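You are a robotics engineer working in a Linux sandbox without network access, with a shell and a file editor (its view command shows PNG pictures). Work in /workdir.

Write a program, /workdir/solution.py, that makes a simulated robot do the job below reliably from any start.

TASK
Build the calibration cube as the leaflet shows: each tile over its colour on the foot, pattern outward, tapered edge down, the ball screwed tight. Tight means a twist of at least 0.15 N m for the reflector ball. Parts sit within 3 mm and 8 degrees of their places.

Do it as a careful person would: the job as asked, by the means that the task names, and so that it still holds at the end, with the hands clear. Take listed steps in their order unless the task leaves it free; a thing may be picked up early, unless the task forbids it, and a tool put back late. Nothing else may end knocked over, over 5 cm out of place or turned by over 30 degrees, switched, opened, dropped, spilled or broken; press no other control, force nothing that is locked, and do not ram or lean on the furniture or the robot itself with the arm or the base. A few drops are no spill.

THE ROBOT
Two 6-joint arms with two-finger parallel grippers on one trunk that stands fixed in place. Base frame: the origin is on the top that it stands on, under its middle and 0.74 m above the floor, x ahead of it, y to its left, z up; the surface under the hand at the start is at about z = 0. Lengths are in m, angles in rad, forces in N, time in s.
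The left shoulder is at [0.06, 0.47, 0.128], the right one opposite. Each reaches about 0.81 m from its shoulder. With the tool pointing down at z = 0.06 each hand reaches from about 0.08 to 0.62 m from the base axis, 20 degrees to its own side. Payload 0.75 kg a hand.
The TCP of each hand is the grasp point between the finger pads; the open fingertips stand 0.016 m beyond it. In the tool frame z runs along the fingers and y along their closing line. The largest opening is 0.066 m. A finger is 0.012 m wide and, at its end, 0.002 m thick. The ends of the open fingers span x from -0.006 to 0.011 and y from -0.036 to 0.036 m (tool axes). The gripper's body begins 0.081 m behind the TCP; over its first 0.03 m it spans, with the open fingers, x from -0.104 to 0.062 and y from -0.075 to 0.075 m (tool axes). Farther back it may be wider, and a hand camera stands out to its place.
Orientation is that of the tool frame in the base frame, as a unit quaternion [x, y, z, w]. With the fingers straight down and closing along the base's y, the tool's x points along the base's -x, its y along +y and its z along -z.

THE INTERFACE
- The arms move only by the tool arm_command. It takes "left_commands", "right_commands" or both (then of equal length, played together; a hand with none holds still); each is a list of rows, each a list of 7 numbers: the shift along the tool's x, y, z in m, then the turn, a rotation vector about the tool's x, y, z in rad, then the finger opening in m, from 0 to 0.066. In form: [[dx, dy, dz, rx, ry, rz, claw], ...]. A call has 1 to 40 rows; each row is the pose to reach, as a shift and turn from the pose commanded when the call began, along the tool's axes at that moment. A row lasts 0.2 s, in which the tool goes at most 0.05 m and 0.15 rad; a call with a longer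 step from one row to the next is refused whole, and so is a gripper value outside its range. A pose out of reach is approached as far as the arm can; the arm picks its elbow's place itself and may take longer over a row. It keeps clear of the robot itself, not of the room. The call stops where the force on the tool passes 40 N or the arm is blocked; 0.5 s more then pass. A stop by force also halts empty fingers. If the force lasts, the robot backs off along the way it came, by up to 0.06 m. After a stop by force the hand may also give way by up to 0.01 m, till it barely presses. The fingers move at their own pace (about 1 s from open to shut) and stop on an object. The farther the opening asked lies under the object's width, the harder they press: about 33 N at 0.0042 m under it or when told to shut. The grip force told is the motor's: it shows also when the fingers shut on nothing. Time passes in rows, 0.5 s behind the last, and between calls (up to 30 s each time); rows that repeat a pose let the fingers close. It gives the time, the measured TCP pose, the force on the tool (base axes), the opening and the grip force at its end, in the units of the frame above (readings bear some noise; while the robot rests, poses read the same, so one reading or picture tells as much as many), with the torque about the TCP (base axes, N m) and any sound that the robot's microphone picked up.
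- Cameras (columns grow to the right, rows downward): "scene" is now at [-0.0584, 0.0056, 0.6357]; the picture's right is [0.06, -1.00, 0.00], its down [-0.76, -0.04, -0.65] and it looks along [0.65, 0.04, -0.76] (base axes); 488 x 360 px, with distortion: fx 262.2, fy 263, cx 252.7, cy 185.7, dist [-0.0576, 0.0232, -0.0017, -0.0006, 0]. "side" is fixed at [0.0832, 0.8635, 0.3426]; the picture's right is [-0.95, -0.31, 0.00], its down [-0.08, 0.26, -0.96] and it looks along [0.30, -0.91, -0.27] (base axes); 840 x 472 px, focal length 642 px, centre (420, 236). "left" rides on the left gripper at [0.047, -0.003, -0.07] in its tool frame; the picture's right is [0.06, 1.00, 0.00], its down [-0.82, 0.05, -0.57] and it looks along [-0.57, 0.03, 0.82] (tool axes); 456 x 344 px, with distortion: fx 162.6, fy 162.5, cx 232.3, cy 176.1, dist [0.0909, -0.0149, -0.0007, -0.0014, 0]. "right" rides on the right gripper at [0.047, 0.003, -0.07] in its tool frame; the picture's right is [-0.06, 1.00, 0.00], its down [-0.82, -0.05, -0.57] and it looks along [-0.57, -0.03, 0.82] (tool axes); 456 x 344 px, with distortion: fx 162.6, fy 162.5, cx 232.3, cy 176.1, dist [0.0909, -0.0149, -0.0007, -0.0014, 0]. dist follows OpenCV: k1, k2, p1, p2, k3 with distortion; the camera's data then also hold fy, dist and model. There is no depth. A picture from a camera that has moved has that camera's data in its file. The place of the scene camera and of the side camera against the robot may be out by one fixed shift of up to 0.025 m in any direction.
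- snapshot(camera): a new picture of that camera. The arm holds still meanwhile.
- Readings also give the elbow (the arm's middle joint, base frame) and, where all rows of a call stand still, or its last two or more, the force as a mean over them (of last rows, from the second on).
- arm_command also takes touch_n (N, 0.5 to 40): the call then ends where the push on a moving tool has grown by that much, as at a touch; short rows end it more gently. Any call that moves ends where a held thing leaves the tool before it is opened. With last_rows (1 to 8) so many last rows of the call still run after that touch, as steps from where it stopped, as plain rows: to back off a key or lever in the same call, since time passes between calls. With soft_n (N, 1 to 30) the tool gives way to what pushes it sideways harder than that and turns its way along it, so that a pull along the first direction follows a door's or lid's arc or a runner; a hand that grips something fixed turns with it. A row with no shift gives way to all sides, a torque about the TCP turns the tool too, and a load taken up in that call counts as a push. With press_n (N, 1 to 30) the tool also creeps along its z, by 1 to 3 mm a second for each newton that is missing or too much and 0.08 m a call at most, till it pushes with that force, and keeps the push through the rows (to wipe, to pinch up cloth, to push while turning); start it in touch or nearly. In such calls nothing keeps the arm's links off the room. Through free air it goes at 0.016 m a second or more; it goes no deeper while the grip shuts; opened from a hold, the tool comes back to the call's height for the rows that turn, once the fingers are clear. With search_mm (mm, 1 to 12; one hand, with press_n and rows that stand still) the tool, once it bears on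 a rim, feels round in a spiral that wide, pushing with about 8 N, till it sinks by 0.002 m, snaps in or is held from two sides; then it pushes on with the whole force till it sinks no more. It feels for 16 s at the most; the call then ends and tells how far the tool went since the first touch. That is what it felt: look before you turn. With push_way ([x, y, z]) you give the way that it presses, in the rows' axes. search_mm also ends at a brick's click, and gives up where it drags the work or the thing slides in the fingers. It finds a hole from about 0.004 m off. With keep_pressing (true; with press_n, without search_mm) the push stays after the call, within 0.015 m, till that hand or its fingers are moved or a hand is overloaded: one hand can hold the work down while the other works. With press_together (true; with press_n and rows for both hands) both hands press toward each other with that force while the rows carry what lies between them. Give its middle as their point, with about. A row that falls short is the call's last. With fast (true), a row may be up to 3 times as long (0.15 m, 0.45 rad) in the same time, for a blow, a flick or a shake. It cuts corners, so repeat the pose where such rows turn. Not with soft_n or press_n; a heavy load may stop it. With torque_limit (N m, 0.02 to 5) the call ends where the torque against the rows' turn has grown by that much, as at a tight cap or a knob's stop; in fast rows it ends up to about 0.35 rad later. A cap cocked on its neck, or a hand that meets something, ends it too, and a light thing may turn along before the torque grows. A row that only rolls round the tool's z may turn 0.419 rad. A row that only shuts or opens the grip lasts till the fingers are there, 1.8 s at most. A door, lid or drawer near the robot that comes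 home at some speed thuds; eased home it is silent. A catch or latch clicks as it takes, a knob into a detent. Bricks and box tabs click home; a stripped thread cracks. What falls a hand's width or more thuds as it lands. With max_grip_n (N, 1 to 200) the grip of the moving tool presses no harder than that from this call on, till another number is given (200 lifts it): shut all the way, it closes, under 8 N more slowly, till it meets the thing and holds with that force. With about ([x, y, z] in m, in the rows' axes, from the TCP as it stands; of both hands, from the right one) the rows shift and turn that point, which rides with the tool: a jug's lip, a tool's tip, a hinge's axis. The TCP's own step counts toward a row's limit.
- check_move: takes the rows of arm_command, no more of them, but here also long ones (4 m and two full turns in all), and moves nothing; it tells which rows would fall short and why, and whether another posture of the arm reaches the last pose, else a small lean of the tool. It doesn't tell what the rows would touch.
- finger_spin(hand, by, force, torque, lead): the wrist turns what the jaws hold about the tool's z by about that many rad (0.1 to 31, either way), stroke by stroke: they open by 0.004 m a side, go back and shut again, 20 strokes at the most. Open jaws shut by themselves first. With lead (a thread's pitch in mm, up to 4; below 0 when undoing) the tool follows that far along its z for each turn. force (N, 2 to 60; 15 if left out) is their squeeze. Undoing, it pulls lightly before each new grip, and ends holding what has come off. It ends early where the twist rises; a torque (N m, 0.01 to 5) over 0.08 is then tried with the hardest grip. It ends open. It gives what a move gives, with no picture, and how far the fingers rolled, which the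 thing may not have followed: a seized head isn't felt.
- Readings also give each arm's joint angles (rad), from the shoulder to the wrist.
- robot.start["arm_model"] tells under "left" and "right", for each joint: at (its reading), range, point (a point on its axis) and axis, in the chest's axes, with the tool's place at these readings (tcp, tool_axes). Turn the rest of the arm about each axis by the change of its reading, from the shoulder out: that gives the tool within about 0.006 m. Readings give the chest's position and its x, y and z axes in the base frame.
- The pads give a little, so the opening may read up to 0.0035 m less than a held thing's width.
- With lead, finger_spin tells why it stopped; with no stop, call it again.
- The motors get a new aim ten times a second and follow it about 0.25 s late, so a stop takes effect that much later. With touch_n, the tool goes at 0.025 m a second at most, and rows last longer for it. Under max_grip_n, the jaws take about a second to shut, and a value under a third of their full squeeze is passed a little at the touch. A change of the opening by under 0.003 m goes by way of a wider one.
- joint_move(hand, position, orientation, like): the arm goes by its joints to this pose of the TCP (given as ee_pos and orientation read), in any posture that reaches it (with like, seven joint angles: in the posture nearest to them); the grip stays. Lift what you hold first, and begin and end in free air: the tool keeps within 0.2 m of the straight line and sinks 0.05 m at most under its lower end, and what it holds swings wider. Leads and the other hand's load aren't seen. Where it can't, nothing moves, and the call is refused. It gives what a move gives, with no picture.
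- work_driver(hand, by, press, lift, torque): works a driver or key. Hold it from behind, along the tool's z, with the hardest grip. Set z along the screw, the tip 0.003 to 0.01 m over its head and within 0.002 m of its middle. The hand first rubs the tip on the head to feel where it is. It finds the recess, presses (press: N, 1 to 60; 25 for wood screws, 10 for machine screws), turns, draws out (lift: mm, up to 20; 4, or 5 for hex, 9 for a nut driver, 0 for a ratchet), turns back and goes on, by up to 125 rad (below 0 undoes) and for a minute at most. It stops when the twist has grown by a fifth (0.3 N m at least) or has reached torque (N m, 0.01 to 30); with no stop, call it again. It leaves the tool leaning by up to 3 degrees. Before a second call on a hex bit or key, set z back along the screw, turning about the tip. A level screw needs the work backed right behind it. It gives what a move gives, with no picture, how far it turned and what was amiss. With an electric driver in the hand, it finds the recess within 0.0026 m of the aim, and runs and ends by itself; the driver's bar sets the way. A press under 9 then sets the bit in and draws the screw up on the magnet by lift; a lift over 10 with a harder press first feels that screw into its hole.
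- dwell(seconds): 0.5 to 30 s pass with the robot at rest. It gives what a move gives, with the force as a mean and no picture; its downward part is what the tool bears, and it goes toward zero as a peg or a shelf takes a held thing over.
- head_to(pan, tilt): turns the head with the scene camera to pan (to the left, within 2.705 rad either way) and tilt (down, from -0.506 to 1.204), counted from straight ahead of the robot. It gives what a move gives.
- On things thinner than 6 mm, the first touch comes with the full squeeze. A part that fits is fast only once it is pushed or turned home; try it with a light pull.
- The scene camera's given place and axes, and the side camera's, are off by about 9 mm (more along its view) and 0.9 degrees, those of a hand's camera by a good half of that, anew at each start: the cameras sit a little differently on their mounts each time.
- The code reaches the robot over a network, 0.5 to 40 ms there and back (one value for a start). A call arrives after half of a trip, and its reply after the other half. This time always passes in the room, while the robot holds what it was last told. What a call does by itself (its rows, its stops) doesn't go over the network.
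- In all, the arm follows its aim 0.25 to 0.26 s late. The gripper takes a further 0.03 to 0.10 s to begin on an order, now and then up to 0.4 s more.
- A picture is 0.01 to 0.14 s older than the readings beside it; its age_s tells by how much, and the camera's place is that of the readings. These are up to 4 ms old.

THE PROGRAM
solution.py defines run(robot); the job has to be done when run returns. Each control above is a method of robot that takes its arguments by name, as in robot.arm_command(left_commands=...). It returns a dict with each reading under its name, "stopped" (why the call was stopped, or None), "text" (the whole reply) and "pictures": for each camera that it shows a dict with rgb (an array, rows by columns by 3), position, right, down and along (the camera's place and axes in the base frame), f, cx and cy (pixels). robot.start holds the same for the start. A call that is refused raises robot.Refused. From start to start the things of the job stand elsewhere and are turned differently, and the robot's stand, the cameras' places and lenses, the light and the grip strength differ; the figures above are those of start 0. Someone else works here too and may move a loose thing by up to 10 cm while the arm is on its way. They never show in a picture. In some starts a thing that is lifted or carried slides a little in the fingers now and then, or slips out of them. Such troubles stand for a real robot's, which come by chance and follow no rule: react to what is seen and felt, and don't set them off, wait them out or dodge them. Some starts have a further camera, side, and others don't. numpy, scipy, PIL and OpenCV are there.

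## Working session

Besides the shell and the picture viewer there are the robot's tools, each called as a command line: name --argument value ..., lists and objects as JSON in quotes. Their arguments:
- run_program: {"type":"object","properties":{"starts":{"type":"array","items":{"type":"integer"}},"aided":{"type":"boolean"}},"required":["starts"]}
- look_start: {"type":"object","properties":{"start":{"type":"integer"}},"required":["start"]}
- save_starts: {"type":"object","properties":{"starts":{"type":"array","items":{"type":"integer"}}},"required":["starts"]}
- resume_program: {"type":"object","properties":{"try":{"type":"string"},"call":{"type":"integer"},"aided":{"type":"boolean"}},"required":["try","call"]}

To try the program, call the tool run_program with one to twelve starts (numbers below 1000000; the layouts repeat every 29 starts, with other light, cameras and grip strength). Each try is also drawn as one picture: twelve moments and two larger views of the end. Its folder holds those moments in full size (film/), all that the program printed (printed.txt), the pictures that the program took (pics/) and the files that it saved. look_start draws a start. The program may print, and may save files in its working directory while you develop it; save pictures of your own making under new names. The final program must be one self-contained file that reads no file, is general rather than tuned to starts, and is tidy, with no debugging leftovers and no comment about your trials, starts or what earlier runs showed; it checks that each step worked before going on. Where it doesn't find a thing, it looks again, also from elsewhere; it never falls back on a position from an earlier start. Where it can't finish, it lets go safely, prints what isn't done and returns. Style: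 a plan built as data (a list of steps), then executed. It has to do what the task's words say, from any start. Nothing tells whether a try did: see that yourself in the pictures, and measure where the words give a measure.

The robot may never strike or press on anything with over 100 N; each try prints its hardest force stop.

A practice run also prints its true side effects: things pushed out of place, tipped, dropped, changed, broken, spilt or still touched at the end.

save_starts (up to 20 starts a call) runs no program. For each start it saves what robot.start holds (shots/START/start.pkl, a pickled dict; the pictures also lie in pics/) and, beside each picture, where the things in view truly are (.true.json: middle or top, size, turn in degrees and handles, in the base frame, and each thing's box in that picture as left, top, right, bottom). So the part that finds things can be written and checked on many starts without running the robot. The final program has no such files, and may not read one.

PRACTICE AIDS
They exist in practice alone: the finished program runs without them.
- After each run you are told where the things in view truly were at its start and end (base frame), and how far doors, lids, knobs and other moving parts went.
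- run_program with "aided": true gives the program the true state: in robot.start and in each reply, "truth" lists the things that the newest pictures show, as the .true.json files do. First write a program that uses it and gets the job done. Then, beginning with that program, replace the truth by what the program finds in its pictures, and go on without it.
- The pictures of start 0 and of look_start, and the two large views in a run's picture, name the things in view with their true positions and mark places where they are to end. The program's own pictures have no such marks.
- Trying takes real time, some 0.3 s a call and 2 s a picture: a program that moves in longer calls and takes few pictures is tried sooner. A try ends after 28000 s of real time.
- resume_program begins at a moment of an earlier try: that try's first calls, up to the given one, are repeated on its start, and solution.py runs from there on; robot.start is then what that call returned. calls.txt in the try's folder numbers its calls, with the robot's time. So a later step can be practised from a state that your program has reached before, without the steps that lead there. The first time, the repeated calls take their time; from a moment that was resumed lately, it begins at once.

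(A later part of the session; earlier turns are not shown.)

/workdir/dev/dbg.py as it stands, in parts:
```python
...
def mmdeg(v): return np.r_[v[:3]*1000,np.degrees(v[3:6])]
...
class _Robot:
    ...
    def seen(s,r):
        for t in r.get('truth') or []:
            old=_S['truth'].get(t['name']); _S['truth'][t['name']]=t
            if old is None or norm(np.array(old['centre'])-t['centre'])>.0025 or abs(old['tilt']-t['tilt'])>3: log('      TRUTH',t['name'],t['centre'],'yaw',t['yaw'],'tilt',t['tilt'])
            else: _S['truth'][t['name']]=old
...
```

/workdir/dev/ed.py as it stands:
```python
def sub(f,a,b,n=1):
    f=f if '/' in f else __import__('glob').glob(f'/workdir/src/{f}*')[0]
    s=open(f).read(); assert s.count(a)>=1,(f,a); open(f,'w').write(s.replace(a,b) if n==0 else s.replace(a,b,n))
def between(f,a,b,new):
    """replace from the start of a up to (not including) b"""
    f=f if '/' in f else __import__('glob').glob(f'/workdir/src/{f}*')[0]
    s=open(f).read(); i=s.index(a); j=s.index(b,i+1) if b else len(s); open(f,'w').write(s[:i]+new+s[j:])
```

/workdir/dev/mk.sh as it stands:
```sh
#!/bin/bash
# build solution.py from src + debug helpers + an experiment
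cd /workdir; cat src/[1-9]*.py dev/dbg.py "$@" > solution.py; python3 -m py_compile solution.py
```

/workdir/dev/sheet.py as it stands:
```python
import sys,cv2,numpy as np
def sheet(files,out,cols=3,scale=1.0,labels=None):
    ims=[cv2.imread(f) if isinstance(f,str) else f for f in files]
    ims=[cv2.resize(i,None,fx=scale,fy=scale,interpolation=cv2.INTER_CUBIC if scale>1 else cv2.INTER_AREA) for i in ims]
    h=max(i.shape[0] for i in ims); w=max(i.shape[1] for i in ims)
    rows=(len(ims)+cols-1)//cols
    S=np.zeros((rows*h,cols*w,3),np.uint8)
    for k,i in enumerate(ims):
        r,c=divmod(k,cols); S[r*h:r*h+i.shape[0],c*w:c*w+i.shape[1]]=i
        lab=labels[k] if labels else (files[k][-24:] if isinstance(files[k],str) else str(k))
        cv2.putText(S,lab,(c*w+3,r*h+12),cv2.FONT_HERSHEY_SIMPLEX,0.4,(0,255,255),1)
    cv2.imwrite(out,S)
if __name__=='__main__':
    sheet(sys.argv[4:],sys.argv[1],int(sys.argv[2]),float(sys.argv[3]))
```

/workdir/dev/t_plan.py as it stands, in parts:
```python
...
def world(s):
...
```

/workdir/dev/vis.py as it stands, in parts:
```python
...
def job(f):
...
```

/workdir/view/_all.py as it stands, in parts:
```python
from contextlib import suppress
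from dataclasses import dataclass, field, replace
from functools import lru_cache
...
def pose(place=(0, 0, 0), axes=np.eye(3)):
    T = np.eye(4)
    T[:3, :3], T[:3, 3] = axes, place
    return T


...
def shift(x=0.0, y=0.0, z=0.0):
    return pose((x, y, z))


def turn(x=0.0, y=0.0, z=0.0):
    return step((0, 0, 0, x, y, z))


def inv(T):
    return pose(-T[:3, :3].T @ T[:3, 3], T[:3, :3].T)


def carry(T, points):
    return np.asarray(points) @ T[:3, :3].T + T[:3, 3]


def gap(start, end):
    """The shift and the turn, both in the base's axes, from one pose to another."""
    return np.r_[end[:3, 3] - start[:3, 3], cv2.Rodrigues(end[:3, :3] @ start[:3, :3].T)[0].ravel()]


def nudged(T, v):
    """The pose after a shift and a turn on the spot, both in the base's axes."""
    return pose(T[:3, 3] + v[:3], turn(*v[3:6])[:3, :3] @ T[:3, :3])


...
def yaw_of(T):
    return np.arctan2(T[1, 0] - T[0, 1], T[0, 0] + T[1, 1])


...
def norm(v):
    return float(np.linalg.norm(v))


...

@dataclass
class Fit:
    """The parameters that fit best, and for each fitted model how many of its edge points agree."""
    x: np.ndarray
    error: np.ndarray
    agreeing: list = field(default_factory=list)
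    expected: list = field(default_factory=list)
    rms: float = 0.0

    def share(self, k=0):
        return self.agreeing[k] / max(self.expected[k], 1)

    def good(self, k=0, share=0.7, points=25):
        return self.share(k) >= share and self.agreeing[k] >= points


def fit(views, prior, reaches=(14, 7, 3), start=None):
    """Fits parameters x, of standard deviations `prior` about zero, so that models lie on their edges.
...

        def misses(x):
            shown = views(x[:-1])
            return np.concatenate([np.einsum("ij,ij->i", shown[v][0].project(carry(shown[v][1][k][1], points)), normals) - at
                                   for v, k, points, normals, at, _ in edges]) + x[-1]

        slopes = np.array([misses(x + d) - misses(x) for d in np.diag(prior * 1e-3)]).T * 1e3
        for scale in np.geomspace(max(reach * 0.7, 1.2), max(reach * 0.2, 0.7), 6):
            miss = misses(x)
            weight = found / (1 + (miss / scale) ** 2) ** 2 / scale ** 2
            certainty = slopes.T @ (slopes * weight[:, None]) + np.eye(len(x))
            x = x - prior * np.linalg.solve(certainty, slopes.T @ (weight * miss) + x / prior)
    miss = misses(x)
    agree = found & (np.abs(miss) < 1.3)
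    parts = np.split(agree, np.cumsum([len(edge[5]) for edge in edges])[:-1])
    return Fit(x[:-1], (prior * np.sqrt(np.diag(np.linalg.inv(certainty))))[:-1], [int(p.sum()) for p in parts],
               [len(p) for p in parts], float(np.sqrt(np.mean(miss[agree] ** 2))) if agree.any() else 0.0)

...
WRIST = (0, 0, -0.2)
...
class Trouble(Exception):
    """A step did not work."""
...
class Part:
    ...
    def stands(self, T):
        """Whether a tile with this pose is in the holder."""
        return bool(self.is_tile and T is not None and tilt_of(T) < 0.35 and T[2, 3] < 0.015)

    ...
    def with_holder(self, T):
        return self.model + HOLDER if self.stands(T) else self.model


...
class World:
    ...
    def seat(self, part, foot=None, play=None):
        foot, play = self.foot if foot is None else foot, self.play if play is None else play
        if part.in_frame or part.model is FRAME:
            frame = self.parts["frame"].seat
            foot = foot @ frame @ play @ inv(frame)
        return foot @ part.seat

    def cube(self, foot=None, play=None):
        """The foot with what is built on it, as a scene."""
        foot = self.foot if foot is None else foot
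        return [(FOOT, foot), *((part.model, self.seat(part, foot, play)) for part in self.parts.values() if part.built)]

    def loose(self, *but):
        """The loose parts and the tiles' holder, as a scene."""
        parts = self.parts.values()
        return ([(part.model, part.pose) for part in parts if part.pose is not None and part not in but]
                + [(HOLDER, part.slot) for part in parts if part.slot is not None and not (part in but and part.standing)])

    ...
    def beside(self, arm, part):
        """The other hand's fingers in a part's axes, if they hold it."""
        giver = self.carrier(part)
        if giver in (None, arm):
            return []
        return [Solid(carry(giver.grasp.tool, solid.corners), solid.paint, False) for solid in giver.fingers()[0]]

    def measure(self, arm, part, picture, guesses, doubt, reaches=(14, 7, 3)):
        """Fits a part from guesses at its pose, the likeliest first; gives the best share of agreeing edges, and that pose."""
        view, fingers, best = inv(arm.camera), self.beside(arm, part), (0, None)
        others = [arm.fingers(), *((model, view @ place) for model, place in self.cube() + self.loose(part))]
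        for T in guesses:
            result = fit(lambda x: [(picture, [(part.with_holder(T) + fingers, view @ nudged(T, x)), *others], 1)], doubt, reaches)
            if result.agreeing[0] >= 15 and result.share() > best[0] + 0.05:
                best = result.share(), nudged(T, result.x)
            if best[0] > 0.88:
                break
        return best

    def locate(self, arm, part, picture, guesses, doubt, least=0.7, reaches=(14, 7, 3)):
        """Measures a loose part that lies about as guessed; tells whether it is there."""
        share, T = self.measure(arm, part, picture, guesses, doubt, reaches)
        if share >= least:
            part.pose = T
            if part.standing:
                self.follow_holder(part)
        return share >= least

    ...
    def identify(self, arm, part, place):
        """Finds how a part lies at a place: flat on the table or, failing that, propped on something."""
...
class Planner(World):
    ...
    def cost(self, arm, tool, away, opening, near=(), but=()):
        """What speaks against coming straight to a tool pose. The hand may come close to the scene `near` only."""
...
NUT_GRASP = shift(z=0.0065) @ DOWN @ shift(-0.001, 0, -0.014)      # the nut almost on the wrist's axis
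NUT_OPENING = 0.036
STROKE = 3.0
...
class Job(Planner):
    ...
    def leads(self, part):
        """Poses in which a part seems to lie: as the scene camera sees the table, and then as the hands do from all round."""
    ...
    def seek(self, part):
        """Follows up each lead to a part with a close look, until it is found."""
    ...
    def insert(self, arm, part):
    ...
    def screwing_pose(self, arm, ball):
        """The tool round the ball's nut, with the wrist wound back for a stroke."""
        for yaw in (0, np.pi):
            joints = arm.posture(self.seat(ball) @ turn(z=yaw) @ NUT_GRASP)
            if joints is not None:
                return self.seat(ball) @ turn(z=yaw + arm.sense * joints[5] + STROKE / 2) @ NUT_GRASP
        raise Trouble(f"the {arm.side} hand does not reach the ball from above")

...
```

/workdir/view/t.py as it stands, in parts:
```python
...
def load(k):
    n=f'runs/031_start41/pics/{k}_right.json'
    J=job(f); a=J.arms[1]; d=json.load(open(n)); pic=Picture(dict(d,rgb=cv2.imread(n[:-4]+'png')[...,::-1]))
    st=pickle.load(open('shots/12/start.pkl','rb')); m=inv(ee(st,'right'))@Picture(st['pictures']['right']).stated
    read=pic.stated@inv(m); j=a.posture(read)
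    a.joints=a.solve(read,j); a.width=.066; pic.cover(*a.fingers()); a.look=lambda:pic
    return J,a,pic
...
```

View /workdir/view/a.png

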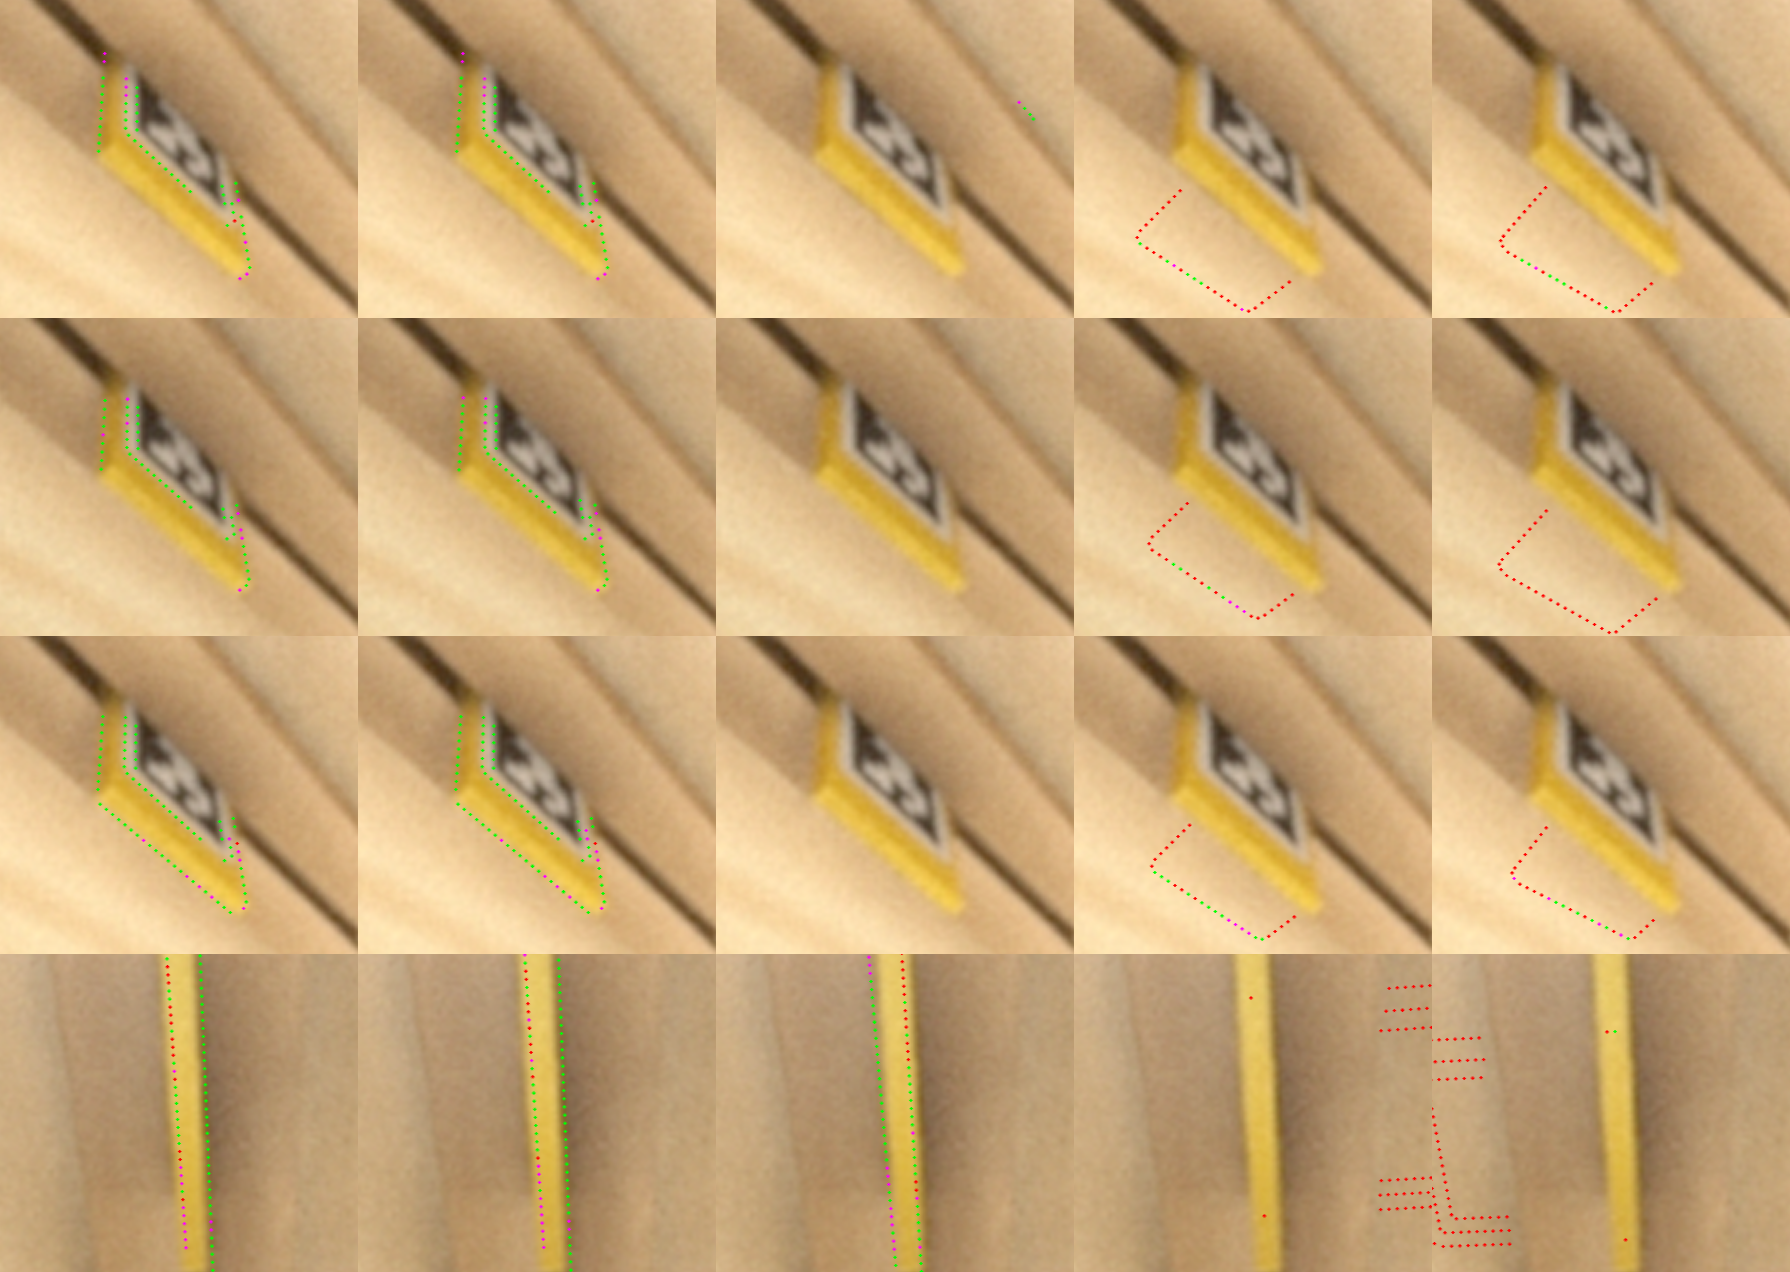

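```bash
cd /workdir && python3 - <<'E'
import sys; sys.path.insert(0,'dev')
from ed import *
between('60','    def measure(','    def locate(','''    def measure(self, arm, part, picture, guesses, doubt, reaches=(14, 7, 3)):
        """Fits a part from guesses at its pose, the likeliest first; of the best fit, gives the share of agreeing edges and the pose."""
        view, fingers = inv(arm.camera), self.beside(arm, part)
        others = [arm.fingers(), *((model, view @ place) for model, place in self.cube() + self.loose(part))]
        merit, share, best = 0, 0, None
        for T in guesses:
            result = fit(lambda x: [(picture, [(part.with_holder(T) + fingers, view @ nudged(T, x)), *others], 1)], doubt, reaches)
            if result.agreeing[0] >= 15 and result.merit() > merit + 0.04:
                merit, share, best = result.merit(), result.share(), nudged(T, result.x)
            if merit > 0.6 and share > 0.88:
                break
        return share, best

''')
between('20','@dataclass\nclass Fit:','    def good(','''@dataclass
class Fit:
    """The parameters that fit best, and for each fitted model how many of its edge points agree."""
    x: np.ndarray
    agreeing: list
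    expected: list

    def share(self, k=0):
        return self.agreeing[k] / max(self.expected[k], 1)

    def merit(self):
        """The first model's share, taken as less where few points were to be seen."""
        return self.agreeing[0] / (self.expected[0] + 20)

''')
between('20','    miss = misses(x)\n    agree =',None,'''    agree = np.split(found & (np.abs(misses(x)) < 1.3), np.cumsum([len(edge[5]) for edge in edges])[:-1])
    return Fit(x[:-1], [int(points.sum()) for points in agree], [len(points) for points in agree])
''')
sub('10','from dataclasses import dataclass, field, replace','from dataclasses import dataclass, replace')
E
grep -n "\.error\|\.rms\|field" src/*.py; cat > view/t3.py <<'E'
exec(open('/workdir/view/t.py').read().split("if __name__")[0])
for k in (165,167,175,183,188,191,198,208,216,222,224,230,237):
    J,a,pic=load(k); p=J.parts['yellow tile']; T0=p.pose; place=carry(T0,p.middle); p.pose=None
    ok=J.identify(a,p,place); print(k,ok and mmdeg(gap(T0,p.pose)).round())
E
export OMP_NUM_THREADS=1 OPENBLAS_NUM_THREADS=1; python3 view/t3.py; python3 dev/t_tiles.py view/r1.pkl; dev/mk.sh
```

```text
165 [-0. -2.  1.  1.  1. -0.]
167 [  -2.    3.   23.    1.   39. -176.]
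175 [-3. -3. 15. 23. -0. -0.]
183 [ 1. -2.  7.  1. -3.  0.]
188 [ 2.  1. -4.  1. -1.  1.]
191 [   0.   -3.    3.    1.   -2. -180.]
198 [   1.   -2.   11.    5.    3. -180.]
208 [  -2.   -4.   27.   -1.   -1. -179.]
216 [   1.   -3.   11.    4.   -1. -180.]
222 [ 2.  0. -4.  1. -1.  1.]
224 [ 2. -3.  1.  0. -5. -0.]
230 [ 0. -2. -1.  0. -0.  0.]
237 [ 2.  0. -4.  1.  0.  1.]
Counter({('stand', 'spot', 'ok'): 72, ('stand', 'ident', 'ok'): 19, ('fallen', 'ident', 'WRONG'): 9, ('fallen', 'ident', 'miss'): 3, ('fallen', 'spot', 'ok'): 2, ('held', 'spot', 'ok'): 2, ('fallen', 'ident', 'ok'): 1, ('fallen', 'spot', 'miss'): 1})
```

```bash
cd /workdir && python3 - <<'E'
import sys; sys.path.insert(0,'dev')
from ed import *
between('70','    def seek(','    # ------------------------------------------------------------ picking up','''    def seek(self, part):
        """Follows up each lead to a part with a close look, until it is found."""
        examined = []
        for T in self.leads(part):
            place, used = carry(T, part.middle), []
            if any(norm(place - other) < 0.025 for other in examined):
                continue
            examined.append(place)
            outward = place - self.foot[:3, 3]
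            facing, yaws = np.arctan2(outward[1], outward[0]), range(-60, 61, 30) if norm(outward) < 0.12 else range(0, 360, 30)
            if part.stands(T):
                facing, yaws = yaw_of(T), (0, 30, 150, 180, 210, 330)       # not edge on
            for _ in range(2 if len(examined) == 1 else 1):
                arm = self.view(shift(*place) @ turn(z=facing), yaws, 15, used, (0.1, 0.15, 0.21))
                if arm and self.identify(arm, part, place):
                    return
        part.near_seat = True
        raise Trouble(f"the {part.name} is not found")

''')
E
dev/mk.sh
```

```text
(no output)
```

run_program --starts '[43,45,57,58,64,55]' --aided true

```text
start 43: the program ran to its end; ended at 811 s after 363 calls; force stops 0; side effects: none; picture: runs/033_start43/film.png
truly, at the start (base frame, m): cube frame middle [0.183, 0.238, 0.028], turned 171.0 degrees; red marker tile middle [0.169, -0.285, 0.031], turned -103.0 degrees; green marker tile middle [0.199, -0.157, 0.031], turned -103.0 degrees; blue marker tile middle [0.153, -0.35, 0.031], turned -103.0 degrees; yellow marker tile middle [0.184, -0.221, 0.031], turned -103.0 degrees; cube lid middle [-0.02, 0.154, 0.009], turned -127.0 degrees; reflector ball middle [0.098, 0.201, 0.019], turned 72.0 degrees; calibration cube leaflet middle [0.433, 0.02, 0.133], turned -93.0 degrees; target foot middle [0.188, 0.028, 0.069], turned -90.0 degrees; tile holder middle [0.176, -0.253, 0.009], turned -103.0 degrees
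truly, at the end (base frame, m): cube frame middle [0.188, 0.028, 0.088], turned 179.0 degrees; red marker tile middle [0.163, 0.028, 0.091], turned -91.0 degrees; green marker tile middle [0.188, 0.003, 0.091], turned -1.0 degrees; yellow marker tile middle [0.189, 0.053, 0.091], turned 179.0 degrees; cube lid middle [0.188, 0.028, 0.122], turned 179.0 degrees; reflector ball middle [0.188, 0.028, 0.15], turned 26.0 degrees; tile holder middle [0.173, -0.253, 0.009], turned -104.0 degrees
Could not slide the blue tile in: the right arm was short of its aim.
The cube is built.

start 45: the program ran to its end; ended at 874 s after 375 calls; force stops 0; side effects: none; picture: runs/033_start45/film.png
truly, at the start (base frame, m): cube frame middle [0.076, 0.223, 0.028], turned 38.0 degrees; red marker tile middle [0.295, -0.199, 0.031], turned -76.0 degrees; green marker tile middle [0.264, -0.071, 0.031], turned -76.0 degrees; blue marker tile middle [0.311, -0.263, 0.031], turned -76.0 degrees; yellow marker tile middle [0.279, -0.135, 0.031], turned -76.0 degrees; cube lid middle [0.296, 0.251, 0.009], turned -157.0 degrees; reflector ball middle [0.214, 0.215, 0.019], turned -125.0 degrees; calibration cube leaflet middle [0.483, 0.079, 0.133], turned -96.0 degrees; tile holder middle [0.287, -0.167, 0.009], turned -76.0 degrees; target foot middle [0.238, 0.078, 0.069], turned -90.0 degrees
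truly, at the end (base frame, m): cube frame middle [0.238, 0.078, 0.088], turned -3.0 degrees; red marker tile middle [0.213, 0.08, 0.091], turned -93.0 degrees; green marker tile middle [0.237, 0.053, 0.091], turned -3.0 degrees; blue marker tile middle [0.263, 0.077, 0.091], turned 87.0 degrees; yellow marker tile middle [0.239, 0.103, 0.091], turned 177.0 degrees; cube lid middle [0.238, 0.077, 0.122], turned 178.0 degrees; reflector ball middle [0.238, 0.078, 0.15], turned -170.0 degrees; tile holder middle [0.285, -0.168, 0.009], turned -75.0 degrees
The cube is built.

start 57: the program ran to its end; ended at 772 s after 339 calls; force stops 0; side effects: none; picture: runs/033_start57/film.png
truly, at the start (base frame, m): cube frame middle [0.146, 0.072, 0.028], turned 143.0 degrees; red marker tile middle [0.227, -0.236, 0.031], turned -79.0 degrees; green marker tile middle [0.201, -0.107, 0.031], turned -79.0 degrees; blue marker tile middle [0.24, -0.301, 0.031], turned -79.0 degrees; yellow marker tile middle [0.214, -0.172, 0.031], turned -79.0 degrees; cube lid middle [0.25, 0.243, 0.009], turned -54.0 degrees; reflector ball middle [0.392, 0.371, 0.019], turned -78.0 degrees; target foot middle [0.288, 0.078, 0.069], turned -90.0 degrees; calibration cube leaflet middle [0.514, 0.102, 0.133], turned -83.0 degrees; tile holder middle [0.22, -0.204, 0.009], turned -79.0 degrees
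truly, at the end (base frame, m): cube frame middle [0.288, 0.078, 0.088], turned 89.0 degrees; red marker tile middle [0.263, 0.079, 0.091], turned -91.0 degrees; green marker tile middle [0.288, 0.053, 0.091], turned -1.0 degrees; blue marker tile middle [0.313, 0.078, 0.091], turned 89.0 degrees; yellow marker tile middle [0.288, 0.104, 0.091], turned 179.0 degrees; cube lid middle [0.288, 0.078, 0.122], turned -91.0 degrees; reflector ball middle [0.288, 0.078, 0.15], turned -133.0 degrees; tile holder middle [0.216, -0.205, 0.009], turned -78.0 degrees
The cube is built.

start 58: the program ran to its end; ended at 1045 s after 427 calls; force stops 0; side effects: none; picture: runs/033_start58/film.png
truly, at the start (base frame, m): cube frame middle [0.41, 0.25, 0.028], turned 109.0 degrees; red marker tile middle [0.232, -0.238, 0.031], turned -118.0 degrees; green marker tile middle [0.293, -0.122, 0.031], turned -118.0 degrees; blue marker tile middle [0.201, -0.297, 0.031], turned -118.0 degrees; yellow marker tile middle [0.262, -0.18, 0.031], turned -118.0 degrees; cube lid middle [0.192, 0.252, 0.009], turned 110.0 degrees; reflector ball middle [0.294, 0.402, 0.019], turned 178.0 degrees; target foot middle [0.288, 0.078, 0.069], turned -90.0 degrees; calibration cube leaflet middle [0.528, -0.037, 0.133], turned -97.0 degrees; tile holder middle [0.247, -0.209, 0.009], turned -118.0 degrees
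truly, at the end (base frame, m): cube frame middle [0.288, 0.078, 0.088], turned 90.0 degrees; red marker tile middle [0.263, 0.078, 0.091], turned -90.0 degrees; green marker tile middle [0.288, 0.053, 0.091], turned 0.0 degrees; blue marker tile middle [0.313, 0.078, 0.091], turned 90.0 degrees; yellow marker tile middle [0.289, 0.103, 0.091], turned 180.0 degrees; cube lid middle [0.287, 0.078, 0.122], turned 90.0 degrees; reflector ball middle [0.288, 0.078, 0.15], turned 147.0 degrees; tile holder middle [0.247, -0.209, 0.009], turned -118.0 degrees
Could not slide the blue tile in: the blue tile cannot be passed to the other hand.
Could not slide the blue tile in: the blue tile slipped out of the fingers.
Could not slide the blue tile in: the blue tile slipped out of the fingers.
The cube is built.

start 64: the program ran to its end; ended at 978 s after 400 calls; force stops 0; side effects: none; picture: runs/033_start64/film.png
truly, at the start (base frame, m): cube frame middle [0.324, 0.305, 0.028], turned -47.0 degrees; red marker tile middle [0.235, -0.228, 0.031], turned -62.0 degrees; green marker tile middle [0.173, -0.112, 0.031], turned -62.0 degrees; blue marker tile middle [0.266, -0.287, 0.031], turned -62.0 degrees; yellow marker tile middle [0.204, -0.17, 0.031], turned -62.0 degrees; cube lid middle [0.362, -0.098, 0.009], turned 160.0 degrees; reflector ball middle [0.223, 0.256, 0.019], turned 61.0 degrees; target foot middle [0.288, 0.078, 0.069], turned -90.0 degrees; tile holder middle [0.22, -0.199, 0.009], turned -62.0 degrees; calibration cube leaflet middle [0.552, 0.076, 0.133], turned -89.0 degrees
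truly, at the end (base frame, m): cube frame middle [0.289, 0.078, 0.088], turned -90.0 degrees; red marker tile middle [0.264, 0.078, 0.091], turned -90.0 degrees; green marker tile middle [0.289, 0.053, 0.091], turned 0.0 degrees; blue marker tile middle [0.314, 0.077, 0.091], turned 90.0 degrees; yellow marker tile middle [0.289, 0.103, 0.091], turned 180.0 degrees; cube lid middle [0.288, 0.078, 0.122], turned -90.0 degrees; reflector ball middle [0.288, 0.078, 0.15], turned 36.0 degrees; tile holder middle [0.216, -0.202, 0.009], turned -62.0 degrees
The cube is built.

start 55: the program ran to its end; ended at 690 s after 285 calls; force stops 0; side effects: none; picture: runs/033_start55/film.png
truly, at the start (base frame, m): cube frame middle [0.349, 0.255, 0.028], turned -129.0 degrees; red marker tile middle [0.326, -0.287, 0.031], turned -75.0 degrees; green marker tile middle [0.292, -0.159, 0.031], turned -75.0 degrees; blue marker tile middle [0.343, -0.351, 0.031], turned -75.0 degrees; yellow marker tile middle [0.309, -0.223, 0.031], turned -75.0 degrees; cube lid middle [0.119, 0.073, 0.009], turned -68.0 degrees; reflector ball middle [0.455, -0.045, 0.019], turned 148.0 degrees; target foot middle [0.338, 0.028, 0.069], turned -90.0 degrees; tile holder middle [0.318, -0.255, 0.009], turned -75.0 degrees; calibration cube leaflet middle [0.598, -0.021, 0.133], turned -88.0 degrees
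truly, at the end (base frame, m): cube frame middle [0.339, 0.028, 0.088], turned -90.0 degrees; red marker tile middle [0.314, 0.028, 0.091], turned -90.0 degrees; green marker tile middle [0.339, 0.003, 0.091], turned 0.0 degrees; blue marker tile middle [0.364, 0.028, 0.091], turned 90.0 degrees; yellow marker tile middle [0.339, 0.053, 0.091], turned 180.0 degrees; cube lid middle [0.339, 0.028, 0.122], turned -90.0 degrees; reflector ball middle [0.339, 0.028, 0.156], turned 137.0 degrees; tile holder middle [0.311, -0.257, 0.009], turned -74.0 degrees
Could not screw the ball tight: no hand reaches the ball from above.
Could not screw the ball tight: no hand reaches the ball from above.
Could not screw the ball tight: no hand reaches the ball from above.
Could not screw the ball tight: no hand reaches the ball from above.
Could not screw the ball tight: no hand reaches the ball from above.
Could not screw the ball tight: no hand reaches the ball from above.
Not done: screw the ball tight; take the hands away
```

```bash
cd /workdir; cat > dev/t_screw.py <<'E'
from t_plan import *
def screw(J):
    ball=J.parts['ball']; o=''
    for arm in J.arms:
        try:
            sweep=[J.screwing_pose(arm,ball)@turn(z=a) for a in np.linspace(0,STROKE,5)]
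            st=[norm(carry(shift(z=h)@sweep[0],WRIST)-arm.shoulder) for h in (0,.04,.05)]
            o+=f' {arm.side} {max(J.cost(arm,T,shift(z=0.05)@T,NUT_OPENING,J.cube()) for T in sweep):.1f} {np.round(st,3)}'
        except Trouble as e: o+=f' {arm.side} none'
    return o
for s in range(29):
    J=world(s)
    for p in J.parts.values(): p.pose=None; p.built=True
    print(s,J.foot[:2,3],screw(J))
E
cd dev && sed -i 's#open(f.shots/#open(f"/workdir/shots/#; s#start.pkl.,.rb.)); J=Job(r); TR#start.pkl","rb")); J=Job(r); TR#' t_plan.py; cd ..; OMP_NUM_THREADS=1 python3 dev/t_screw.py | sort -k2,3 | awk '{k=$2$3$4} k!=p{print} {p=k}'
cat > view/t.py <<'E'
exec(open('/workdir/dev/vis.py').read())
J=job('runs/033_start55/step8_*.pkl'); ball=J.parts['ball']; print(J.foot[:3,3])
for arm in J.arms:
    T=J.seat(ball)@NUT_GRASP; print(arm.side,arm.bias[6:],[norm(carry(shift(z=h)@T,WRIST)-arm.bias[6:]-arm.shoulder) for h in (0,.02,.04,.05)])
E
python3 view/t.py
```

```text
21 [ 0.188 -0.022]  left 2.0 [0.558 0.576 0.581] right 0.0 [0.52  0.539 0.544]
1 [ 0.238 -0.072]  left none right 0.0 [0.493 0.513 0.519]
15 [ 0.238 -0.022]  left 3.9 [0.572 0.589 0.594] right 0.1 [0.534 0.553 0.558]
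10 [ 0.288 -0.072]  left none right 0.0 [0.514 0.533 0.538]
13 [ 0.288 -0.022]  left inf [0.589 0.606 0.61 ] right 1.4 [0.553 0.571 0.576]
18 [ 0.288 -0.072]  left none right 0.0 [0.513 0.532 0.538]
24 [ 0.288 -0.022]  left inf [0.589 0.606 0.611] right 1.4 [0.553 0.571 0.576]
3 [ 0.288 -0.072]  left none right 0.0 [0.513 0.532 0.538]
7 [ 0.288 -0.022]  left inf [0.589 0.606 0.611] right 1.4 [0.553 0.571 0.576]
17 [ 0.338 -0.072]  left none right 0.2 [0.537 0.556 0.561]
8 [ 0.338 -0.022]  left none right inf [0.576 0.593 0.597]
14 [0.188 0.028]  left 0.0 [0.515 0.534 0.539] right 2.7 [0.564 0.581 0.586]
25 [0.238 0.028]  left 0.0 [0.529 0.548 0.553] right inf [0.577 0.594 0.599]
16 [0.238 0.078]  left 0.0 [0.488 0.509 0.514] right none
11 [0.288 0.028]  left 0.9 [0.548 0.566 0.571] right inf [0.595 0.611 0.616]
0 [0.288 0.078]  left 0.0 [0.509 0.528 0.533] right none
12 [0.338 0.028]  left 3.8 [0.571 0.588 0.593] right none
[0.337 0.028 0.   ]
left [-0.004  0.003 -0.002] [0.5755679371542071, 0.5839378361545421, 0.592864523062182, 0.5975289246657423]
right [-0.006 -0.006  0.002] [0.6223754933166056, 0.6300046038940029, 0.6381695285534956, 0.6424465894511905]
```

```bash
cd /workdir && awk '/===== 5/{p=1} /===== 6/{p=0} p' runs/033_start58/log.txt | grep -v " fit s\|candidates" | cut -c1-175 | head -130
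```

```text
[ 142   368] ===== 5 slide the blue tile in
[ 142   368]   choose blue tile right  cost 10 [ -8.2   0.   45.2   0.  130.   -0. ] lean 50 slant 50
[ 144   378]   travel right [  12.   10.  120.   30.   93. -151.]
[ 145   378]      measure s057 blue tile 1 0.93 [ 0.6  0.7  1.3  0.1  0.  -4.8] mid [ 203.3 -298.7   33.4] tilt 0
[ 145   378]   way_round [0. 0. 0. 0. 0. 0.]
[ 145   378]      measure s057 blue tile 1 0.92 [ 0.   0.   0.   0.1 -0.   0.3] mid [ 203.4 -298.6   33.4] tilt 0
[ 147   383]      measure s058 blue tile 1 0.97 [-0.6  0.3 -0.6 -0.   0.2  0.3] mid [ 202.9 -298.3   32.8] tilt 0
[ 149   387]      measure s059 blue tile 1 1.0 [ 0.1 -0.4  0.3  0.   0.1  0.3] mid [ 203.  -298.7   33.1] tilt 0
[ 150   391]   settle [-0.7 -0.  -1.2 -0.   0.  -0.3]
[ 151   392]   take blue tile F [1.0, 0.0, 0.8] Mz 0.11 w 42.3
[ 152   396]       TRUTH blue marker tile [0.201, -0.297, 0.054] yaw -118.0 tilt 0
[ 153   397]       TRUTH blue marker tile [0.198, -0.297, 0.086] yaw -118.0 tilt 1
[ 154   397]      measure s060 blue tile 27 0.89 [-0.7  0.1  0.1  1.1  2.   3.4] mid [ 199.8 -298.3   88. ] tilt 3
[ 154   397]   check_hold True [ -7.5   0.4  46.7   3.8 132.2  -2. ]
[ 155   402]       TRUTH blue marker tile [0.15, -0.178, 0.095] yaw -134.0 tilt 3
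[ 155   402]   travel right [  42.   -7.  134.   55.   66. -121.]
[ 156   405]       TRUTH blue marker tile [0.151, -0.177, 0.036] yaw -134.0 tilt 3
[ 157   406]       TRUTH blue marker tile [0.136, -0.161, 0.002] yaw -136.0 tilt 90
[ 159   413]   set_down
[ 159   413]   TROUBLE in hand_over the blue tile cannot be passed to the other hand
[ 159   413] recover
[ 161   417] ===== 5 slide the blue tile in
[ 164   423]   find_foot [283.6  74.3   0.    0.    0.    0. ]
[ 165   452]   travel right [ 72. -17. 133.   5.  51. -19.]
[ 166   452]      measure s062 blue tile 4 0.99 [ 1.   0.   0.2 -0.1 -0.3 -0.8] mid [ 138.2 -165.2    2.3] tilt 90
[ 166   452]   way_round [0. 0. 0. 0. 0. 0.]
[ 166   452]      measure s062 blue tile 1 0.99 [ 0.  -0.1  0.1 -0.1 -0.1 -0. ] mid [ 138.2 -165.3    2.4] tilt 90
[ 166   452]   identify True
[ 166   452]   choose blue tile right passing cost 0.0 [-14.   -0.   21.  127.3   0.  127.3] lean 90 slant 0
[ 167   456]   travel right [ 76.  -0. 119.  -0.  62. -58.]
[ 168   456]      measure s063 blue tile 1 0.96 [ 0.1  0.1  0.6 -0.6 -1.1 -0. ] mid [ 138.3 -165.2    3.6] tilt 88
[ 168   456]   way_round [0. 0. 0. 0. 0. 0.]
[ 168   456]      measure s063 blue tile 1 0.96 [ 0.  -0.   0.  -0.  -0.1 -0. ] mid [ 138.3 -165.2    3.7] tilt 88
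[ 170   460]      measure s064 blue tile 1 0.95 [ 0.3 -0.2 -0.   0.2  0.5  0.1] mid [ 138.6 -165.3    3.4] tilt 89
[ 172   464]      measure s065 blue tile 1 0.95 [-0.2  0.1  0.2  0.5  1.   0.1] mid [ 138.4 -165.3    3.2] tilt 90
[ 173   468]   settle [ 0.4 -0.1  0.2 -0.1 -0.   0. ]
[ 175   474]   take blue tile F [1.0, -1.2, 8.7] Mz 0.08 w 42.3
[ 176   478]       TRUTH blue marker tile [0.135, -0.165, 0.023] yaw -137.0 tilt 90
[ 177   479]       TRUTH blue marker tile [0.135, -0.168, 0.051] yaw -137.0 tilt 91
[ 178   479]      measure s066 blue tile 27 0.96 [ 0.2 -0.1  0.   0.5  0.1 -0.3] mid [ 136.4 -172.6   51.7] tilt 89
[ 178   479]   check_hold True [-13.8  -0.   21.5 127.2   0.  127.3]
[ 178   479]   best_meeting [220.  -99.8 180.2 -35.2  35.2  84.9]  cost 0 [  -4.    0.   51. -180.    0.    0.] lean 0
[ 179   486]       TRUTH blue marker tile [0.078, -0.066, 0.002] yaw 82.0 tilt 90
[ 179   486]    !! arm_command stopped in row 29 (right hand): the held thing left the tool; the commanded pose is now the measured one ['heard: thud']
[ 179   486]   TROUBLE in travel the blue tile slipped out of the fingers
[ 179   486]   TROUBLE in hand_over the blue tile slipped out of the fingers
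[ 179   486] recover
[ 182   492] ===== 5 slide the blue tile in
[ 185   496]   find_foot [283.6  74.3   0.    0.    0.    0. ]
[ 186   524]   travel right [ 79.   2. 113.  13.  56. -52.]
[ 187   524]      measure s068 blue tile 4 0.99 [-0.   0.3 -0.2  0.4 -0.8 -0.2] mid [ 77.8 -68.8   1.4] tilt 91
[ 187   524]   way_round [0. 0. 0. 0. 0. 0.]
[ 187   524]      measure s068 blue tile 1 1.0 [ 0.  -0.1  0.4  0.1 -0.6 -0.2] mid [ 77.8 -68.8   1.5] tilt 91
[ 187   524]   identify True
[ 187   524]   choose blue tile right passing cost 1.3 [-13.7  -0.   17.2 109.6   0.  142.8] lean 105 slant 14
[ 188   530]   travel right [ 76.  14. 102.  16.  67.  77.]
[ 189   530]      measure s069 blue tile 1 0.97 [-1.  -0.3 -0.8 -0.2  2.7  0.3] mid [ 76.8 -69.2   2. ] tilt 89
[ 189   530]   way_round [0. 0. 0. 0. 0. 0.]
[ 189   530]      measure s069 blue tile 1 0.97 [ 0.  -0.  -0.2  0.   0.5  0. ] mid [ 76.8 -69.2   2. ] tilt 88
[ 191   534]      measure s070 blue tile 1 0.96 [ 0.4  0.   0.2 -0.3 -0.1  0.2] mid [ 77.3 -69.3   2.1] tilt 88
[ 193   538]      measure s071 blue tile 1 0.95 [ 0.1  0.1  0.4 -0.3 -0.4  0. ] mid [ 77.3 -69.3   2.3] tilt 89
[ 195   547]   settle [-0.4 -0.6 -1.3  0.2 -0.1 -0.1]
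[ 197   553]   take blue tile F [-0.4, -3.0, 4.2] Mz -0.01 w 42.3
[ 198   557]       TRUTH blue marker tile [0.076, -0.069, 0.019] yaw 82.0 tilt 90
[ 199   558]       TRUTH blue marker tile [0.075, -0.073, 0.042] yaw 82.0 tilt 90
[ 200   558]      measure s072 blue tile 27 0.94 [-0.1 -0.1  0.3 -0.1 -0.4 -0.1] mid [ 74.1 -76.3  42.8] tilt 89
[ 200   558]   check_hold True [-14.7  -0.   16.4 109.5   0.  142.9]
[ 200   558]   best_meeting [ 220.  -182.2  183.   -41.    41.    83.1]  cost 0 [  -4.    0.   48. -180.    0.    0.] lean 0
[ 201   561]       TRUTH blue marker tile [0.028, -0.07, 0.002] yaw 71.0 tilt 90
[ 201   561]    !! arm_command stopped in row 9 (right hand): the held thing left the tool; the commanded pose is now the measured one ['heard: thud']
[ 201   561]   TROUBLE in travel the blue tile slipped out of the fingers
[ 201   561]   TROUBLE in hand_over the blue tile slipped out of the fingers
[ 201   561] recover
[ 204   567] ===== 5 slide the blue tile in
[ 207   572]   find_foot [283.6  74.3   0.    0.    0.    0. ]
[ 208   601]   travel right [ 89.  -1. 116.  10.  53. -37.]
[ 209   601]      measure s074 blue tile 4 0.9 [-0.   1.1 -0.1 -0.1 -0.3 -1. ] mid [ 29.5 -74.7   2. ] tilt 90
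[ 209   601]   way_round [0. 0. 0. 0. 0. 0.]
[ 209   601]      measure s074 blue tile 1 0.9 [ 0.   0.  -0.1 -0.2 -0.3 -0.1] mid [ 29.5 -74.7   2. ] tilt 89
[ 209   601]   identify True
[ 209   601]   choose blue tile right passing cost 10.2 [-12.6 -11.9  25.   52.4  90.7  90.7] lean 90 slant 30
[ 210   611]   travel right [ 107.   -4.  133.  -34.   33. -119.]
[ 211   611]      measure s075 blue tile 1 0.89 [ 0.2  0.7 -0.7  2.1  0.2  0.2] mid [ 29.7 -73.9   0.9] tilt 90
[ 211   611]   way_round [0. 0. 0. 0. 0. 0.]
[ 211   611]      measure s075 blue tile 1 0.88 [ 0.  -0.   0.   0.2  0.1  0. ] mid [ 29.7 -73.9   0.8] tilt 90
[ 213   616]      measure s076 blue tile 1 0.87 [ 0.5 -0.   0.7 -0.2 -0.  -0.1] mid [ 30.2 -74.    1.6] tilt 90
[ 215   620]      measure s077 blue tile 1 0.89 [ 0.3  0.1  0.3 -0.2  0.1 -0.3] mid [ 30.4 -74.    1.9] tilt 90
[ 217   628]   settle [ 0.2  0.3 -1.3  0.  -0.   0.2]
[ 219   634]       TRUTH blue marker tile [0.03, -0.068, 0.002] yaw 71.0 tilt 90
[ 219   634]   take blue tile F [1.8, -5.3, 6.1] Mz 0.0 w 48.8
[ 220   638]       TRUTH blue marker tile [0.03, -0.069, 0.021] yaw 72.0 tilt 90
[ 221   639]       TRUTH blue marker tile [0.032, -0.074, 0.042] yaw 72.0 tilt 89
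[ 222   639]      measure s078 blue tile 27 0.91 [ -0.1  -0.2  -1.7 -18.5   6.5  -0.1] mid [ 34.4 -77.7  41.3] tilt 89
[ 222   639]   check_hold True [-11.2 -15.8  24.9  38.  103.4 104.3]
[ 222   639]   best_meeting [ 227.8 -176.9  179.1  -42.8   -1.4   43.4]  cost 1 [   1.    -0.    46.1 -177.3    0.    31.3] lean 20
[ 223   648]       TRUTH blue marker tile [0.191, -0.144, 0.185] yaw 158.0 tilt 58
[ 224   650]       TRUTH blue marker tile [0.219, -0.157, 0.193] yaw 141.0 tilt 41
[ 224   650]   travel right [ 40. -25. 133.  54.  48.  -6.]
[ 225   650]      measure s079 blue tile 27 0.94 [ 0.2  0.4 -0.3  0.5 -0.7 -0.4] mid [ 220.1 -157.4  194.2] tilt 41
[ 225   650]   check_hold True [-11.2 -15.8  24.9  38.  103.4 104.3]
[ 226   655]   travel left [ 70.  15.  81.  24.  38. -88.]
[ 227   655]      measure s080 blue tile 9 0.94 [-2.6 -1.  -0.3  0.4 -1.2 -0.8] mid [ 217.3 -158.7  194.1] tilt 42
[ 227   655]   way_round [0. 0. 0. 0. 0. 0.]
[ 227   655]      measure s080 blue tile 1 0.93 [ 0. -0. -0.  0. -0. -0.] mid [ 217.3 -158.7  194.1] tilt 42
[ 229   660]      measure s081 blue tile 1 0.93 [-0.1 -0.4 -0.6  0.1 -0.1 -0. ] mid [ 217.2 -159.2  193.4] tilt 42
[ 231   664]      measure s082 blue tile 1 0.92 [-0.6 -1.  -0.6 -0.   0.1  0.1] mid [ 216.6 -160.1  192.8] tilt 42
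[ 232   668]   settle [ 0.8 -0.3  0.6  0.1  0.1  0.2]
[ 233   669]   take blue tile F [-1.1, 4.3, 0.8] Mz 0.07 w 42.3
[ 236   675]   hand_over left
[ 238   682]       TRUTH blue marker tile [0.313, 0.075, 0.162] yaw 90.0 tilt 1
[ 238   682]   travel left [  52.   33.   51.   13.  109. -128.]
[ 240   686]       TRUTH blue marker tile [0.312, 0.076, 0.154] yaw 90.0 tilt 1
[ 241   686]   bring 68.0  seen [-1.1 -1.4 62.5  0.4  0.6 -0.1] F [0.7, -1.0, -0.1] Mz -0.03 w 42.3
[ 242   690]       TRUTH blue marker tile [0.312, 0.077, 0.145] yaw 90.0 tilt 0
[ 243   690]   bring 55.0  seen [-0.7 -0.9 53.7  0.1  0.5  0.2] F [3.0, -3.3, -0.1] Mz -0.01 w 42.3
[ 245   696]   bring 55.0  seen [-0.2 -0.7 56.  -0.1 -0.1  0. ] F [4.6, -5.2, 1.9] Mz -0.02 w 42.3
[ 246   700]       TRUTH blue marker tile [0.313, 0.077, 0.139] yaw 90.0 tilt 1
[ 247   700]   bring 46.0 guided seen [ 0.7 -0.8 48.1 -0.5 -0.3 -0. ] F [3.0, -3.4, 0.5] Mz 0.0 w 42.3
[ 248   704]       TRUTH blue marker tile [0.313, 0.078, 0.136] yaw 90.0 tilt 0
[ 249   704]   bring 41.1 guided seen [ 0.4  0.3 44.5 -0.2 -0.3 -0.2] F [1.5, -1.6, 0.2] Mz -0.03 w 42.3
[ 250   709]       TRUTH blue marker tile [0.313, 0.078, 0.131] yaw 90.0 tilt 1
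[ 251   709]   bring 37.5 guided seen [ 0.4 -0.  39.9 -0.6 -0.2  0.5] F [0.3, -1.5, -0.2] Mz 0.01 w 42.3
[ 253   713]   bring 32.9 guided seen [ 0.6 -0.  37.7 -0.6 -0.3  0.1] F [-2.3, 3.5, -1.6] Mz 0.03 w 42.3
[ 254   718]       TRUTH blue marker tile [0.313, 0.078, 0.126] yaw 89.0 tilt 1
[ 255   718]   bring 30.7 guided seen [-0.   0.5 34.6 -0.4 -0.4 -0.3] F [-2.3, 2.3, -1.0] Mz -0.03 w 42.3
[ 257   722]   bring 27.8 guided seen [ 0.3  0.  33.8 -0.3 -0.6 -0.3] F [-0.5, 0.9, 1.2] Mz -0.02 w 42.3
[ 258   726]       TRUTH blue marker tile [0.313, 0.078, 0.123] yaw 90.0 tilt 1
[ 259   726]   bring 27.8 guided seen [-0.   0.1 31.7 -0.5 -0.1  0.1] F [-0.2, -0.4, -0.6] Mz 0.02 w 42.3
[ 260   728]       TRUTH blue marker tile [0.313, 0.078, 0.091] yaw 90.0 tilt 0
[ 263   736]   travel left [ 31.   8.  88.  27.  86. -94.]
```

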